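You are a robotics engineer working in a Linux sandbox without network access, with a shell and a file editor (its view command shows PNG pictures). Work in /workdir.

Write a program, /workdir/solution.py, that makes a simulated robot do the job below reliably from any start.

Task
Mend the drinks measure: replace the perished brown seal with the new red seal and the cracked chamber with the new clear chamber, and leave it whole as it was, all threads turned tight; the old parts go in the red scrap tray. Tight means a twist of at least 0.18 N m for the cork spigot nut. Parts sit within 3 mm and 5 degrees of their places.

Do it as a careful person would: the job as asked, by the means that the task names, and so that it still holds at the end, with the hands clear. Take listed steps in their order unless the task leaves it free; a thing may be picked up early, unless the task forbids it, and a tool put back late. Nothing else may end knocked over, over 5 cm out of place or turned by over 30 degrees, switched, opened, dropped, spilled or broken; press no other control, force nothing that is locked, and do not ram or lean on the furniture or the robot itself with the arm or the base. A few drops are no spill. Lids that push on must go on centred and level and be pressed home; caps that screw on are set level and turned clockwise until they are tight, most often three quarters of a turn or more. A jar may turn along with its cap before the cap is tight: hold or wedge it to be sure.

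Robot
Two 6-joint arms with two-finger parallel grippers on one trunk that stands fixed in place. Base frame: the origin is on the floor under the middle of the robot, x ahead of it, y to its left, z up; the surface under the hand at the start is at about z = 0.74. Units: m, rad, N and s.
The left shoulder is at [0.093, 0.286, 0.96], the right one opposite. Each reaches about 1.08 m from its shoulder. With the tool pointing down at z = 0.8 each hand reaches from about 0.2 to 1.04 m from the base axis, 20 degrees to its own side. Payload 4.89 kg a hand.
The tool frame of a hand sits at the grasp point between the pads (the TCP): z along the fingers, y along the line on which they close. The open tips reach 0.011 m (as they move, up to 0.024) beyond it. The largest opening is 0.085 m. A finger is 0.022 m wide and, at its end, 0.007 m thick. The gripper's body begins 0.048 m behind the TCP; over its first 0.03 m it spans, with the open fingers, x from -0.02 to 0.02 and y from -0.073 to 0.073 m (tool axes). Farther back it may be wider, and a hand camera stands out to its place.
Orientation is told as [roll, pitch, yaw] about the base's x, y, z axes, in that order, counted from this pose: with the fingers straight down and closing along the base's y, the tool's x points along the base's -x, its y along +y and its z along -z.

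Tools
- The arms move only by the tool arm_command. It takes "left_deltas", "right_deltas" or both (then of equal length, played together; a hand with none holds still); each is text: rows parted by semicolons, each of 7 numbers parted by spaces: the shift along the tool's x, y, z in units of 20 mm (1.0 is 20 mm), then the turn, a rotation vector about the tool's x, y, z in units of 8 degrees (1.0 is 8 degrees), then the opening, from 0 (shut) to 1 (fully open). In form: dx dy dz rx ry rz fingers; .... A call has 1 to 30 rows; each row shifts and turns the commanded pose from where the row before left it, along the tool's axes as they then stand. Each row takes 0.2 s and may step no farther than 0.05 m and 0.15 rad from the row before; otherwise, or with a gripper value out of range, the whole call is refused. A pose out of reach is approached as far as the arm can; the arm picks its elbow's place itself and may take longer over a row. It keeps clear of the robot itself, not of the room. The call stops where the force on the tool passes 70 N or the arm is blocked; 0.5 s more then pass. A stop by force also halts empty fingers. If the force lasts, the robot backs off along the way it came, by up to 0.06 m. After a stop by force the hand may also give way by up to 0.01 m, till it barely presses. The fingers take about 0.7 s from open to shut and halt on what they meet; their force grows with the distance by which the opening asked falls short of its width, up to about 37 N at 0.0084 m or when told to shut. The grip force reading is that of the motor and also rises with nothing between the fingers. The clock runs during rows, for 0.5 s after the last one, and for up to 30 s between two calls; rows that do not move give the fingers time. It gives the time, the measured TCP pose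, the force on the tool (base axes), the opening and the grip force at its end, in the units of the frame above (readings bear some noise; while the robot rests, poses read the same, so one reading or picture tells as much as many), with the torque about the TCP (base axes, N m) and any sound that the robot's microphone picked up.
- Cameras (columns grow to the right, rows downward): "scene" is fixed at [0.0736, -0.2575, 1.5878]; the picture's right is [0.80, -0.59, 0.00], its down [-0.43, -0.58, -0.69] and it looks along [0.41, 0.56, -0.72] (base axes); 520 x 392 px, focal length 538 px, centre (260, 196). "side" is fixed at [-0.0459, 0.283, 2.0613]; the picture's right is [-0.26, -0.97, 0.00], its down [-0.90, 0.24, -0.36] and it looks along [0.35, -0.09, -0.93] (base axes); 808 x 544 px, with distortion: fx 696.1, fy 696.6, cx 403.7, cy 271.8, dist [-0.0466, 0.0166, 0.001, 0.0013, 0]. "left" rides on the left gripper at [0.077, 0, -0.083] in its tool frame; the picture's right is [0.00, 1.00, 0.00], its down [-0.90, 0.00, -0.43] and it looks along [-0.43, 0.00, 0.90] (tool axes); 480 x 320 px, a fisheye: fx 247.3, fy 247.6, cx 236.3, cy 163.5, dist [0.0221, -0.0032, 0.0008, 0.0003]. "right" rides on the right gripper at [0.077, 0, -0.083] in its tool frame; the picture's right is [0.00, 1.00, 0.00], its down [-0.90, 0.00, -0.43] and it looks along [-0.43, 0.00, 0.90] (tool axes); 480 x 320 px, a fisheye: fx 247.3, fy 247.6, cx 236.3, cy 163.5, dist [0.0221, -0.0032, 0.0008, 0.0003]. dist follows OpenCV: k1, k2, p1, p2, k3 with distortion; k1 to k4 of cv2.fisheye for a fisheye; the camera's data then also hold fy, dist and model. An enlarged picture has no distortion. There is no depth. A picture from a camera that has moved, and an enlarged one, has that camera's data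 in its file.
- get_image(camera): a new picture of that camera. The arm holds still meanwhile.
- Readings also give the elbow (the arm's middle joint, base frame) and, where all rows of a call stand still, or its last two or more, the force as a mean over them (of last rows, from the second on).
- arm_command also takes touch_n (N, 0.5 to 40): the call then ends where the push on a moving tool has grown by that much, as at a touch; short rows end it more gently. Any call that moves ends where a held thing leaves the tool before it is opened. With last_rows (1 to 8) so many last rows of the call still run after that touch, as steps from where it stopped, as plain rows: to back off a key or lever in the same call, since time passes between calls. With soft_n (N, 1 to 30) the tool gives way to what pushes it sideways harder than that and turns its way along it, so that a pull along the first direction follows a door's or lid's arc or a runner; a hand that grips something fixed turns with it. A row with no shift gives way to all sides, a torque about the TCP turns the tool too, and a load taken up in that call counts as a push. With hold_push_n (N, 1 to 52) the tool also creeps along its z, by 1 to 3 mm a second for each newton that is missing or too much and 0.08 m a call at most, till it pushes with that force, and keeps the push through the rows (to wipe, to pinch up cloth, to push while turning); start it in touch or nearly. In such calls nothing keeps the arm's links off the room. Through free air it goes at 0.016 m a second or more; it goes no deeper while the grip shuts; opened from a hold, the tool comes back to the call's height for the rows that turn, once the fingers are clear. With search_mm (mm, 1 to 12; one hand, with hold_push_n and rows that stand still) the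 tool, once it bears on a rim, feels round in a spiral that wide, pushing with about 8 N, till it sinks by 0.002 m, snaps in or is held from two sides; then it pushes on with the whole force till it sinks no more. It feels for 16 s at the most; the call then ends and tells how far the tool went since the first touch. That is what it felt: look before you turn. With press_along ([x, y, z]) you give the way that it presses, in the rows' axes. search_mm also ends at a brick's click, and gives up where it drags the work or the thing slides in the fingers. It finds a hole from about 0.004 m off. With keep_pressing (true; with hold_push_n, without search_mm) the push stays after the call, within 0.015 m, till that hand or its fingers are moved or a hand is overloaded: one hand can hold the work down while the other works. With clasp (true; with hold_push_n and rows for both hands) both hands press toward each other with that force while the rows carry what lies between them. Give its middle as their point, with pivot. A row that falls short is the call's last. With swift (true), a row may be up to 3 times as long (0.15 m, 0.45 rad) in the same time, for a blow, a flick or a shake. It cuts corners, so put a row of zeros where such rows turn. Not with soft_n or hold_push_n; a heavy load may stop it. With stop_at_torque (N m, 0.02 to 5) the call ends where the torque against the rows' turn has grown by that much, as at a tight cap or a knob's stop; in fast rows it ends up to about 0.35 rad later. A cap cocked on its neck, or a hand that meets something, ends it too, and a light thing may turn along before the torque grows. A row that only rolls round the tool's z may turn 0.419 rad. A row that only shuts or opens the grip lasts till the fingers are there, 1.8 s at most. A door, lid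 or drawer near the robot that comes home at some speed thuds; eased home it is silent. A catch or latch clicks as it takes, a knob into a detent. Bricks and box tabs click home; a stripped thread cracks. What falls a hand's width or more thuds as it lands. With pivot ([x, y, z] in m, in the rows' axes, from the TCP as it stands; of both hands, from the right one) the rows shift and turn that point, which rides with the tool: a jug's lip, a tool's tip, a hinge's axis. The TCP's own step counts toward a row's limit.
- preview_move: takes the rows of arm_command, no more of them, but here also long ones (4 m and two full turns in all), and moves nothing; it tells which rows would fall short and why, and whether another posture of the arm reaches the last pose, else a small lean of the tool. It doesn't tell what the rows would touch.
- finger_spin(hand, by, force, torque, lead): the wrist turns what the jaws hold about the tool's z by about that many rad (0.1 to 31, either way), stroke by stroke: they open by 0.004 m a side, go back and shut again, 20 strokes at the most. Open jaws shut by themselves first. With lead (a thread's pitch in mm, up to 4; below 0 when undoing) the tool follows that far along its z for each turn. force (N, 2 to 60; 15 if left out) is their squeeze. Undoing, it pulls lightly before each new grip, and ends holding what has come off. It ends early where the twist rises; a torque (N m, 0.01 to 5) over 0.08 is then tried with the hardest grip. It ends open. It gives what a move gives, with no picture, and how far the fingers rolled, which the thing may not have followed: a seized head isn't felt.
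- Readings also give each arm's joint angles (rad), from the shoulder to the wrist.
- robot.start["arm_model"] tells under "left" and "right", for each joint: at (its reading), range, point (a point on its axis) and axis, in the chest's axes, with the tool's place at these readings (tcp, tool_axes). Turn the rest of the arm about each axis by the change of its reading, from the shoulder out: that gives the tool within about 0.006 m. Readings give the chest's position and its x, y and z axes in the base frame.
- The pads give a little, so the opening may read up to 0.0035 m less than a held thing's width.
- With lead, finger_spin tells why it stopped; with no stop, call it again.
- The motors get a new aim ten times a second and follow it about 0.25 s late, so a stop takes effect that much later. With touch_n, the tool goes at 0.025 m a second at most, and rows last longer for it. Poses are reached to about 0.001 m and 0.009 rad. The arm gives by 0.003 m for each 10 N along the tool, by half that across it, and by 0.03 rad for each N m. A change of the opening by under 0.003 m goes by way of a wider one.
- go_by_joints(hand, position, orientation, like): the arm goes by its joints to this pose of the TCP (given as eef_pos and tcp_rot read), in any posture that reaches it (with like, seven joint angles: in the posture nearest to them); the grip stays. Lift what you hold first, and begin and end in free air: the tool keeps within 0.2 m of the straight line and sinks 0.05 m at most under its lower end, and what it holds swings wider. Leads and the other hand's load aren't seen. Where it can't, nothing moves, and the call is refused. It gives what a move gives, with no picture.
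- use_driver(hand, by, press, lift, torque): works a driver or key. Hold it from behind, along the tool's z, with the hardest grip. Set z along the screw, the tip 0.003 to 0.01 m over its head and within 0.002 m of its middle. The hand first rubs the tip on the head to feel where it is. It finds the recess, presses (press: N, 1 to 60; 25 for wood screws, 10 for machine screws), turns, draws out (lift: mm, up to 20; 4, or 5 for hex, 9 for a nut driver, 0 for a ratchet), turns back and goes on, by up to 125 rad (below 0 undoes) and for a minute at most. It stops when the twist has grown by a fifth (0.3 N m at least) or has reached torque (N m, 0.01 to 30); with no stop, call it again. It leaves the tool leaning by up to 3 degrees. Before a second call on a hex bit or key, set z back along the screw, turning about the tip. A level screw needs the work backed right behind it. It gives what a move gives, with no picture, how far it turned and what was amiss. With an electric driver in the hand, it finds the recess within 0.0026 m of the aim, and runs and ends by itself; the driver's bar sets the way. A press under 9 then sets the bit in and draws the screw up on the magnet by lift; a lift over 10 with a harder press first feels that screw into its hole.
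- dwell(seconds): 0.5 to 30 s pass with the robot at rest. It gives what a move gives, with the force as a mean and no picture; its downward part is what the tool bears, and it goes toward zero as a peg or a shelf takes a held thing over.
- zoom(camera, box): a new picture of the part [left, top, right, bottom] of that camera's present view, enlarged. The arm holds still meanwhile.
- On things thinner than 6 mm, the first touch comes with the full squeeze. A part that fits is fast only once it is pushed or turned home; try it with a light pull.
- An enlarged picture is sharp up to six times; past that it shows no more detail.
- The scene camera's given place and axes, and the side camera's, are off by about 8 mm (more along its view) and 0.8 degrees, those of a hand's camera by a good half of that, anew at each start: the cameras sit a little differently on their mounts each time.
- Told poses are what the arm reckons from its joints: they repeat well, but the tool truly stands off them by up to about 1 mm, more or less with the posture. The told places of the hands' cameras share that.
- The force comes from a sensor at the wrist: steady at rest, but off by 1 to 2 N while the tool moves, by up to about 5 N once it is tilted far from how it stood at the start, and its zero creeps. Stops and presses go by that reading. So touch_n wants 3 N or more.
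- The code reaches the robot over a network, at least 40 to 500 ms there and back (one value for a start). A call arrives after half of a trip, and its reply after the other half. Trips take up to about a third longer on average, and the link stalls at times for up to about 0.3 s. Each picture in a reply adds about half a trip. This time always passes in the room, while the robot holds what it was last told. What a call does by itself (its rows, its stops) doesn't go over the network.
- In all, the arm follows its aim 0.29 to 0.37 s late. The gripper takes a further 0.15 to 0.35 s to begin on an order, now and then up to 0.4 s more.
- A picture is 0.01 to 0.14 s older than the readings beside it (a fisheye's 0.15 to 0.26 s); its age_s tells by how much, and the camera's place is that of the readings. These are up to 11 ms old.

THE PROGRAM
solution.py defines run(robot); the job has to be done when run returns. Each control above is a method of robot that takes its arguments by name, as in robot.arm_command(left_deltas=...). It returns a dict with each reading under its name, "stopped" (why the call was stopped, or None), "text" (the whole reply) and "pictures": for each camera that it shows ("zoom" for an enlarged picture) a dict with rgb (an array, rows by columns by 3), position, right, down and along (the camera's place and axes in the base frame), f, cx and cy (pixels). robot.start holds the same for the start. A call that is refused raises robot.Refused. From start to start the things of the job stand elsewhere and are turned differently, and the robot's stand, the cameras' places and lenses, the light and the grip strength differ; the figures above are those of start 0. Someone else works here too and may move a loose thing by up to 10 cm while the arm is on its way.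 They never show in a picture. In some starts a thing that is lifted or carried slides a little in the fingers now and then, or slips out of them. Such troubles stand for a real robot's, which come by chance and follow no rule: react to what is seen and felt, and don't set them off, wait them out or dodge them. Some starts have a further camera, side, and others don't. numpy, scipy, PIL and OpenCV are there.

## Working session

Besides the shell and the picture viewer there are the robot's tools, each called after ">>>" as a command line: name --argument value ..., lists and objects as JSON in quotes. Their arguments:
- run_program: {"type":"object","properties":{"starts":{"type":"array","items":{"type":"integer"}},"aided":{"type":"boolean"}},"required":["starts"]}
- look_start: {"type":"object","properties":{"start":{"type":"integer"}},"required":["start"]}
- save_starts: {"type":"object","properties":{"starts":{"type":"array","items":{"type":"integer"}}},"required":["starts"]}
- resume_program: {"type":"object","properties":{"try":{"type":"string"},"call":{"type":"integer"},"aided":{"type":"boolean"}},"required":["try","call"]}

Start 0 reads:
time: 0.0
left_eef_pos: [0.422, 0.3699, 1.1636]
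left_tcp_rot: [0.002, 0.003, -0.002]
left_wrist_force: [0.0, 0.0, 0.0]
left_torque: [0.0, 0.0, 0.0]
left_finger_gap: 0.0851
left_grasp_force: 0.0
left_joint angles: [-0.236, -0.356, 0.0, 1.806, 1.447, 1.574, -0.237]
left_elbow: [-0.0829, 0.3789, 1.358]
right_eef_pos: [0.4713, -0.0555, 1.1851]
right_tcp_rot: [0.002, 0.0, 0.0]
right_wrist_force: [0.0, 0.0, 0.0]
right_torque: [0.0, 0.0, 0.0]
right_finger_gap: 0.0851
right_grasp_force: 0.1
right_joint angles: [0.478, 0.101, 0.0, 1.356, 1.459, 1.569, 0.478]
right_elbow: [0.095, -0.394, 1.3831]
chest position: [-0.0001, -0.0001, 0.96]
chest axes: [[1.0, 0.0, 0.0], [0.0, 1.0, 0.0], [0.0, 0.0, 1.0]]
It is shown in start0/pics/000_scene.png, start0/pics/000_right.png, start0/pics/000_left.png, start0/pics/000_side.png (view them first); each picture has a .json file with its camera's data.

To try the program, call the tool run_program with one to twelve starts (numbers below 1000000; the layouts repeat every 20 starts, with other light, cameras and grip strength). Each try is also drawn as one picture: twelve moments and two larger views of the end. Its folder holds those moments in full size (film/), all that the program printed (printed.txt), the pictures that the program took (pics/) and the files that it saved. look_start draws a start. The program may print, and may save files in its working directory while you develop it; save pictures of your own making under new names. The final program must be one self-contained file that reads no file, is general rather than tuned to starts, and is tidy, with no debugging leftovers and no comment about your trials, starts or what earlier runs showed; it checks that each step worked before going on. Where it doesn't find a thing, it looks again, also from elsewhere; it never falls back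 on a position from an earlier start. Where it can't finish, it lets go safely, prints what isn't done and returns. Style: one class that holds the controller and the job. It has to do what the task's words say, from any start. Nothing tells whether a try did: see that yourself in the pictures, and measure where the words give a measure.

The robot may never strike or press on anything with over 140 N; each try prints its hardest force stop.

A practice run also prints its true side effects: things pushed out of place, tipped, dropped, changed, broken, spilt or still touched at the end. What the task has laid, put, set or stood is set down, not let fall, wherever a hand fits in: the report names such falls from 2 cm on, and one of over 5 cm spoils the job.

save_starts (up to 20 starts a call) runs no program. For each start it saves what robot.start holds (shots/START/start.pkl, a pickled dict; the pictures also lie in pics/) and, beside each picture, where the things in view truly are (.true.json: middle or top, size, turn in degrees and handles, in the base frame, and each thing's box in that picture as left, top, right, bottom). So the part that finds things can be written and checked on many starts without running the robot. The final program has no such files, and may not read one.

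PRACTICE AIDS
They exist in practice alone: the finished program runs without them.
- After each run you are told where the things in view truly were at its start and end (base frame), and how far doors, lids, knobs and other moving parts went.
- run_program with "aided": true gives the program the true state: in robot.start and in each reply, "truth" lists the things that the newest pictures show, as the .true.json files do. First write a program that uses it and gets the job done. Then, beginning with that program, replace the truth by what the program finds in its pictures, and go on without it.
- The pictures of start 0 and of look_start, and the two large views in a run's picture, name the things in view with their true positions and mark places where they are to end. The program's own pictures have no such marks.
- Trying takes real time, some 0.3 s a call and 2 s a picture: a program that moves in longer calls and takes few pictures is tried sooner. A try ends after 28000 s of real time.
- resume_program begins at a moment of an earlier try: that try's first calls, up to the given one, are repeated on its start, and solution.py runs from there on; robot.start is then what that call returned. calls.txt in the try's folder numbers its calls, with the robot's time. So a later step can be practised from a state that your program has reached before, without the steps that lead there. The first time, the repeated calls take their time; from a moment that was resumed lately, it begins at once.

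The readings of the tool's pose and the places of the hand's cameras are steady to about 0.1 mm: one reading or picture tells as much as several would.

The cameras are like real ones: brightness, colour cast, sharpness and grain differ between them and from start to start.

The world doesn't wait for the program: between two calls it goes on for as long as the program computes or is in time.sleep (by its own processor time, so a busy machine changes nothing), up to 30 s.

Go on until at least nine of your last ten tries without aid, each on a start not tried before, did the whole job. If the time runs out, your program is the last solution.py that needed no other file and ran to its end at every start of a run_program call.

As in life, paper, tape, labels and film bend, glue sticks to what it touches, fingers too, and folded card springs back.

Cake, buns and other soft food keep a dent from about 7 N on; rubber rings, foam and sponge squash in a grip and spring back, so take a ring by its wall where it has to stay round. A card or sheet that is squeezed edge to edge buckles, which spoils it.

```bash
cd /workdir; ls -laR . | head -50; cat start0/pics/*.json; nproc; free -g; python3 -V; pip list 2>/dev/null
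```

```text
.:
total 16
drwxr-xr-x  4 agent agent 4096 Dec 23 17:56 .
drwxr-xr-x 22 root  root  4096 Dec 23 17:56 ..
drwxr-xr-x  2 agent agent 4096 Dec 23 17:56 pics
drwxr-xr-x  3 agent agent 4096 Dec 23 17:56 start0

./pics:
total 8
drwxr-xr-x 2 agent agent 4096 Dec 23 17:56 .
drwxr-xr-x 4 agent agent 4096 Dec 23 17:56 ..

./start0:
total 12
drwxr-xr-x 3 agent agent 4096 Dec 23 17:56 .
drwxr-xr-x 4 agent agent 4096 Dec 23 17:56 ..
drwxr-xr-x 2 agent agent 4096 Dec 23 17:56 pics

./start0/pics:
total 1368
drwxr-xr-x 2 agent agent   4096 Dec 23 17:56 .
drwxr-xr-x 3 agent agent   4096 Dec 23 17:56 ..
-rw-r--r-- 1 agent agent    271 Jan  1  1970 000_left.json
-rw-r--r-- 1 agent agent 229579 Jan  1  1970 000_left.png
-rw-r--r-- 1 agent agent    269 Jan  1  1970 000_right.json
-rw-r--r-- 1 agent agent 226107 Jan  1  1970 000_right.png
-rw-r--r-- 1 agent agent    199 Jan  1  1970 000_scene.json
-rw-r--r-- 1 agent agent 324790 Jan  1  1970 000_scene.png
-rw-r--r-- 1 agent agent    275 Jan  1  1970 000_side.json
-rw-r--r-- 1 agent agent 584238 Jan  1  1970 000_side.png
{"position": [0.3444, 0.3693, 1.2467], "right": [0.0003, 1.0, 0.0019], "down": [0.9035, -0.0011, 0.4287], "along": [0.4287, 0.0016, -0.9035], "f": 247.3, "cx": 236.3, "cy": 163.5, "fy": 247.6, "dist": [0.0221, -0.0032, 0.0008, 0.0003], "model": "fisheye", "age_s": 0.239}{"position": [0.394, -0.0551, 1.2685], "right": [-0.0019, 1.0, 0.0015], "down": [0.9019, 0.0011, 0.432], "along": [0.432, 0.0021, -0.9019], "f": 247.3, "cx": 236.3, "cy": 163.5, "fy": 247.6, "dist": [0.0221, -0.0032, 0.0008, 0.0003], "model": "fisheye", "age_s": 0.219}{"position": [0.0736, -0.2575, 1.5878], "right": [0.8048, -0.5935, 0.0], "down": [-0.4275, -0.5796, -0.6937], "along": [0.4118, 0.5583, -0.7202], "f": 538.0, "cx": 260.0, "cy": 196.0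, "age_s": 0.024}{"position": [-0.0459, 0.283, 2.0613], "right": [-0.2565, -0.9665, 0.0], "down": [-0.9002, 0.2389, -0.3642], "along": [0.352, -0.0934, -0.9313], "f": 696.1, "cx": 403.7, "cy": 271.8, "fy": 696.6, "dist": [-0.0466, 0.0166, 0.001, 0.0013, 0], "model": "radial", "age_s": 0.021}2
               total        used        free      shared  buff/cache   available
Mem:               3           0           3           0           0           3
Swap:              0           0           0
Python 3.13.15
```

View /workdir/start0/pics/000_scene.png

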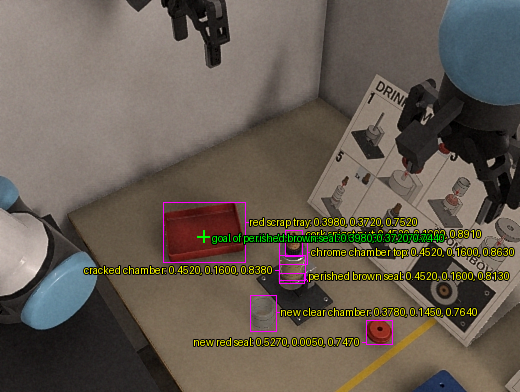

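View /workdir/start0/pics/000_side.png

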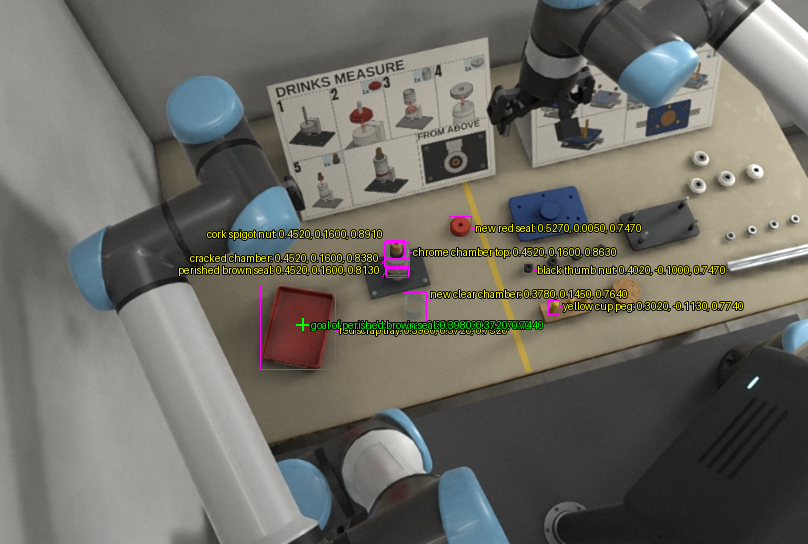

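View /workdir/start0/pics/000_left.png

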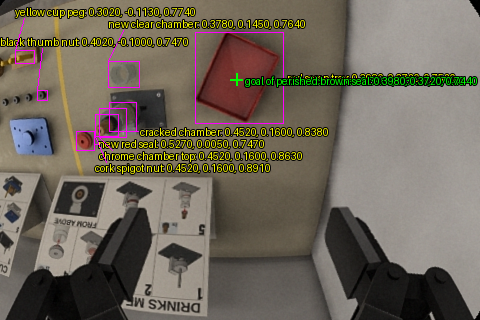

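View /workdir/start0/pics/000_right.png

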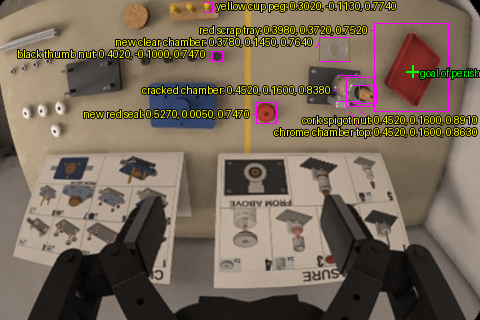

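>>> save_starts --starts '[0,1,2,3,4,5,6,7,8,9,10,11,12,13,14,15,16,17,18,19]'

```text
shots/0: start.pkl, pics/000_scene.true.json, pics/000_right.true.json, pics/000_left.true.json, pics/000_side.true.json
shots/1: start.pkl, pics/000_scene.true.json, pics/000_right.true.json, pics/000_left.true.json, pics/000_side.true.json
shots/2: start.pkl, pics/000_scene.true.json, pics/000_right.true.json, pics/000_left.true.json, pics/000_side.true.json
shots/3: start.pkl, pics/000_scene.true.json, pics/000_right.true.json, pics/000_left.true.json, pics/000_side.true.json
shots/4: start.pkl, pics/000_scene.true.json, pics/000_right.true.json, pics/000_left.true.json, pics/000_side.true.json
shots/5: start.pkl, pics/000_scene.true.json, pics/000_right.true.json, pics/000_left.true.json, pics/000_side.true.json
shots/6: start.pkl, pics/000_scene.true.json, pics/000_right.true.json, pics/000_left.true.json, pics/000_side.true.json
shots/7: start.pkl, pics/000_scene.true.json, pics/000_right.true.json, pics/000_left.true.json, pics/000_side.true.json
shots/8: start.pkl, pics/000_scene.true.json, pics/000_right.true.json, pics/000_left.true.json, pics/000_side.true.json
shots/9: start.pkl, pics/000_scene.true.json, pics/000_right.true.json, pics/000_left.true.json, pics/000_side.true.json
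shots/10: start.pkl, pics/000_scene.true.json, pics/000_right.true.json, pics/000_left.true.json, pics/000_side.true.json
shots/11: start.pkl, pics/000_scene.true.json, pics/000_right.true.json, pics/000_left.true.json, pics/000_side.true.json
shots/12: start.pkl, pics/000_scene.true.json, pics/000_right.true.json, pics/000_left.true.json, pics/000_side.true.json
shots/13: start.pkl, pics/000_scene.true.json, pics/000_right.true.json, pics/000_left.true.json, pics/000_side.true.json
shots/14: start.pkl, pics/000_scene.true.json, pics/000_right.true.json, pics/000_left.true.json, pics/000_side.true.json
shots/15: start.pkl, pics/000_scene.true.json, pics/000_right.true.json, pics/000_left.true.json, pics/000_side.true.json
shots/16: start.pkl, pics/000_scene.true.json, pics/000_right.true.json, pics/000_left.true.json, pics/000_side.true.json
shots/17: start.pkl, pics/000_scene.true.json, pics/000_right.true.json, pics/000_left.true.json, pics/000_side.true.json
shots/18: start.pkl, pics/000_scene.true.json, pics/000_right.true.json, pics/000_left.true.json, pics/000_side.true.json
shots/19: start.pkl, pics/000_scene.true.json, pics/000_right.true.json, pics/000_left.true.json, pics/000_side.true.json
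```

```bash
cd /workdir; ls shots/0 shots/0/pics; cat shots/0/pics/000_side.true.json; echo; python3 -c "
import pickle
d=pickle.load(open('shots/0/start.pkl','rb'))
for k,v in d.items():
    if k=='pictures':
        for c,p in v.items(): print(c,{a:(b if a!='rgb' else b.shape) for a,b in p.items()})
    else: print(k,':',v)
"; python3 -c "import cv2,scipy,numpy,PIL;print(cv2.__version__,scipy.__version__,numpy.__version__,PIL.__version__)"; python3 -c "import matplotlib"
```

```text
shots/0:
pics
start.pkl

shots/0/pics:
000_left.json
000_left.png
000_left.true.json
000_right.json
000_right.png
000_right.true.json
000_scene.json
000_scene.png
000_scene.true.json
000_side.json
000_side.png
000_side.true.json
{"time_s": 0.0, "things": [{"name": "new red seal", "centre": [0.527, 0.005, 0.747], "size": [0.044, 0.044, 0.014], "yaw": -154.0, "tilt": 0, "foot_top_z": [0.74, 0.754], "box": [449, 216, 471, 237]}, {"name": "new clear chamber", "centre": [0.378, 0.145, 0.764], "size": [0.044, 0.044, 0.048], "yaw": -112.0, "tilt": 0, "foot_top_z": [0.74, 0.788], "box": [403, 292, 426, 321]}, {"name": "chrome chamber top", "centre": [0.452, 0.16, 0.863], "size": [0.046, 0.046, 0.015], "yaw": -90.0, "tilt": 0, "foot_top_z": [0.856, 0.871], "box": [384, 242, 409, 266]}, {"name": "cork spigot nut", "centre": [0.452, 0.16, 0.891], "size": [0.028, 0.028, 0.041], "yaw": -90.0, "tilt": 0, "foot_top_z": [0.871, 0.912], "box": [389, 240, 404, 259]}, {"name": "perished brown seal", "centre": [0.452, 0.16, 0.813], "size": [0.044, 0.044, 0.014], "yaw": -90.0, "tilt": 0, "foot_top_z": [0.806, 0.82], "box": [386, 268, 408, 277]}, {"name": "cracked chamber", "centre": [0.452, 0.16, 0.838], "size": [0.044, 0.044, 0.048], "yaw": -90.0, "tilt": 0, "foot_top_z": [0.814, 0.862], "box": [385, 258, 409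, 275]}, {"name": "red scrap tray", "top": [0.398, 0.372, 0.744], "size": [0.106, 0.14], "yaw": -115.0}, {"name": "red scrap tray", "centre": [0.398, 0.372, 0.752], "size": [0.115, 0.15, 0.024], "yaw": -115.0, "tilt": 0, "foot_top_z": [0.74, 0.764], "box": [260, 285, 335, 369]}, {"name": "black thumb nut", "centre": [0.402, -0.1, 0.747], "size": [0.02, 0.02, 0.014], "yaw": -90.0, "tilt": 0, "foot_top_z": [0.74, 0.754], "box": [523, 263, 533, 273]}, {"name": "yellow cup peg", "centre": [0.302, -0.113, 0.774], "size": [0.012, 0.012, 0.055], "yaw": -90.0, "tilt": 0, "foot_top_z": [0.747, 0.802], "box": [548, 300, 559, 314]}]}
stopped : None
text : time: 0.0
left_eef_pos: [0.422, 0.3699, 1.1636]
left_tcp_rot: [0.002, 0.003, -0.002]
left_wrist_force: [0.0, 0.0, 0.0]
left_torque: [0.0, 0.0, 0.0]
left_finger_gap: 0.0851
left_grasp_force: 0.0
left_joint angles: [-0.236, -0.356, 0.0, 1.806, 1.447, 1.574, -0.237]
left_elbow: [-0.0829, 0.3789, 1.358]
right_eef_pos: [0.4713, -0.0555, 1.1851]
right_tcp_rot: [0.002, 0.0, 0.0]
right_wrist_force: [0.0, 0.0, 0.0]
right_torque: [0.0, 0.0, 0.0]
right_finger_gap: 0.0851
right_grasp_force: 0.1
right_joint angles: [0.478, 0.101, 0.0, 1.356, 1.459, 1.569, 0.478]
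right_elbow: [0.095, -0.394, 1.3831]
chest position: [-0.0001, -0.0001, 0.96]
chest axes: [[1.0, 0.0, 0.0], [0.0, 1.0, 0.0], [0.0, 0.0, 1.0]]
time : 0.0
left_eef_pos : [0.422, 0.3699, 1.1636]
left_tcp_rot : [0.002, 0.003, -0.002]
left_wrist_force : [0.0, 0.0, 0.0]
left_torque : [0.0, 0.0, 0.0]
left_finger_gap : 0.0851
left_grasp_force : 0.0
left_joint angles : [-0.236, -0.356, 0.0, 1.806, 1.447, 1.574, -0.237]
left_elbow : [-0.0829, 0.3789, 1.358]
right_eef_pos : [0.4713, -0.0555, 1.1851]
right_tcp_rot : [0.002, 0.0, 0.0]
right_wrist_force : [0.0, 0.0, 0.0]
right_torque : [0.0, 0.0, 0.0]
right_finger_gap : 0.0851
right_grasp_force : 0.1
right_joint angles : [0.478, 0.101, 0.0, 1.356, 1.459, 1.569, 0.478]
right_elbow : [0.095, -0.394, 1.3831]
chest position : [-0.0001, -0.0001, 0.96]
chest axes : [[1.0, 0.0, 0.0], [0.0, 1.0, 0.0], [0.0, 0.0, 1.0]]
scene {'position': array([ 0.0736, -0.2575,  1.5878]), 'right': array([ 0.8048, -0.5935,  0.    ]), 'down': array([-0.4275, -0.5796, -0.6937]), 'along': array([ 0.4118,  0.5583, -0.7202]), 'f': 538.0, 'cx': 260.0, 'cy': 196.0, 'age_s': 0.024, 'rgb': (392, 520, 3)}
right {'position': array([ 0.394 , -0.0551,  1.2685]), 'right': array([-0.0019,  1.    ,  0.0015]), 'down': array([0.9019, 0.0011, 0.432 ]), 'along': array([ 0.432 ,  0.0021, -0.9019]), 'f': 247.3, 'cx': 236.3, 'cy': 163.5, 'fy': 247.6, 'dist': array([ 0.0221, -0.0032,  0.0008,  0.0003]), 'model': 'fisheye', 'age_s': 0.219, 'rgb': (320, 480, 3)}
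left {'position': array([0.3444, 0.3693, 1.2467]), 'right': array([3.0e-04, 1.0e+00, 1.9e-03]), 'down': array([ 0.9035, -0.0011,  0.4287]), 'along': array([ 0.4287,  0.0016, -0.9035]), 'f': 247.3, 'cx': 236.3, 'cy': 163.5, 'fy': 247.6, 'dist': array([ 0.0221, -0.0032,  0.0008,  0.0003]), 'model': 'fisheye', 'age_s': 0.239, 'rgb': (320, 480, 3)}
side {'position': array([-0.0459,  0.283 ,  2.0613]), 'right': array([-0.2565, -0.9665,  0.    ]), 'down': array([-0.9002,  0.2389, -0.3642]), 'along': array([ 0.352 , -0.0934, -0.9313]), 'f': 696.1, 'cx': 403.7, 'cy': 271.8, 'fy': 696.6, 'dist': array([-0.0466,  0.0166,  0.001 ,  0.0013,  0.    ]), 'model': 'radial', 'age_s': 0.021, 'rgb': (544, 808, 3)}
arm_model : {'left': {'at': [-0.23544, -0.3564, 0.0, 1.80554, 1.44705, 1.57359, -0.23719], 'range': [[-2.96706, 2.96706], [-1.65806, 1.95477], [0.0, 0.0], [0.03491, 2.86234], [-1.15192, 4.76475], [-2.96706, 2.96706], [-3.05433, 3.05433]], 'point': [[0.06, 0.42, 0.0], [0.0922, 0.2858, 0.0], [0.0922, 0.2858, 0.0], [-0.0826, 0.3786, 0.3983], [0.2958, 0.4694, 0.4459], [0.3254, 0.3459, 0.4459], [0.4224, 0.3694, 0.3456]], 'axis': [[0.0, 0.0, -1.0], [-0.2333, 0.9724, 0.0], [0.0, 0.0, 0.0], [-0.2333, 0.9724, 0.0], [0.2333, -0.9724, 0.0], [0.9724, 0.2333, -0.0022], [0.0028, -0.0022, 1.0]], 'slides': [False, False, False, False, False, False, False], 'tcp': [0.422, 0.3698, 0.2036], 'tool_axes': [[-1.0, 0.0017, 0.0028], [0.0017, 1.0, 0.0022], [-0.0028, 0.0022, -1.0]]}, 'right': {'at': [0.47857, 0.10158, 0.0, 1.35577, 1.45892, 1.56992, 0.47822], 'range': [[-2.96706, 2.96706], [-1.65806, 1.95477], [0.0, 0.0], [0.03491, 2.86234], [-1.15192, 4.76475], [-2.96706, 2.96706], [-3.05433, 3.05433]], 'point': [[0.06, -0.42, 0.0], [-0.0036, -0.2975, 0.0], [-0.0036, -0.2975, 0.0], [0.0951, -0.3939, 0.4228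], [0.4408, -0.2145, 0.4671], [0.3823, -0.1018, 0.4671], [0.4711, -0.0556, 0.3673]], 'axis': [[0.0, 0.0, 1.0], [-0.4606, 0.8876, 0.0], [0.0, 0.0, 0.0], [-0.4606, 0.8876, 0.0], [0.4606, -0.8876, 0.0], [-0.8876, -0.4606, -0.0013], [0.0008, 0.0015, -1.0]], 'slides': [False, False, False, False, False, False, False], 'tcp': [0.4712, -0.0554, 0.2252], 'tool_axes': [[-1.0, -0.0005, -0.0008], [-0.0005, 1.0, 0.0015], [0.0008, 0.0015, -1.0]]}}
4.12.0 1.16.1 2.3.5 12.3.0Traceback (most recent call last):
  File "<string>", line 1, in <module>
    import matplotlib
ModuleNotFoundError: No module named 'matplotlib'
```

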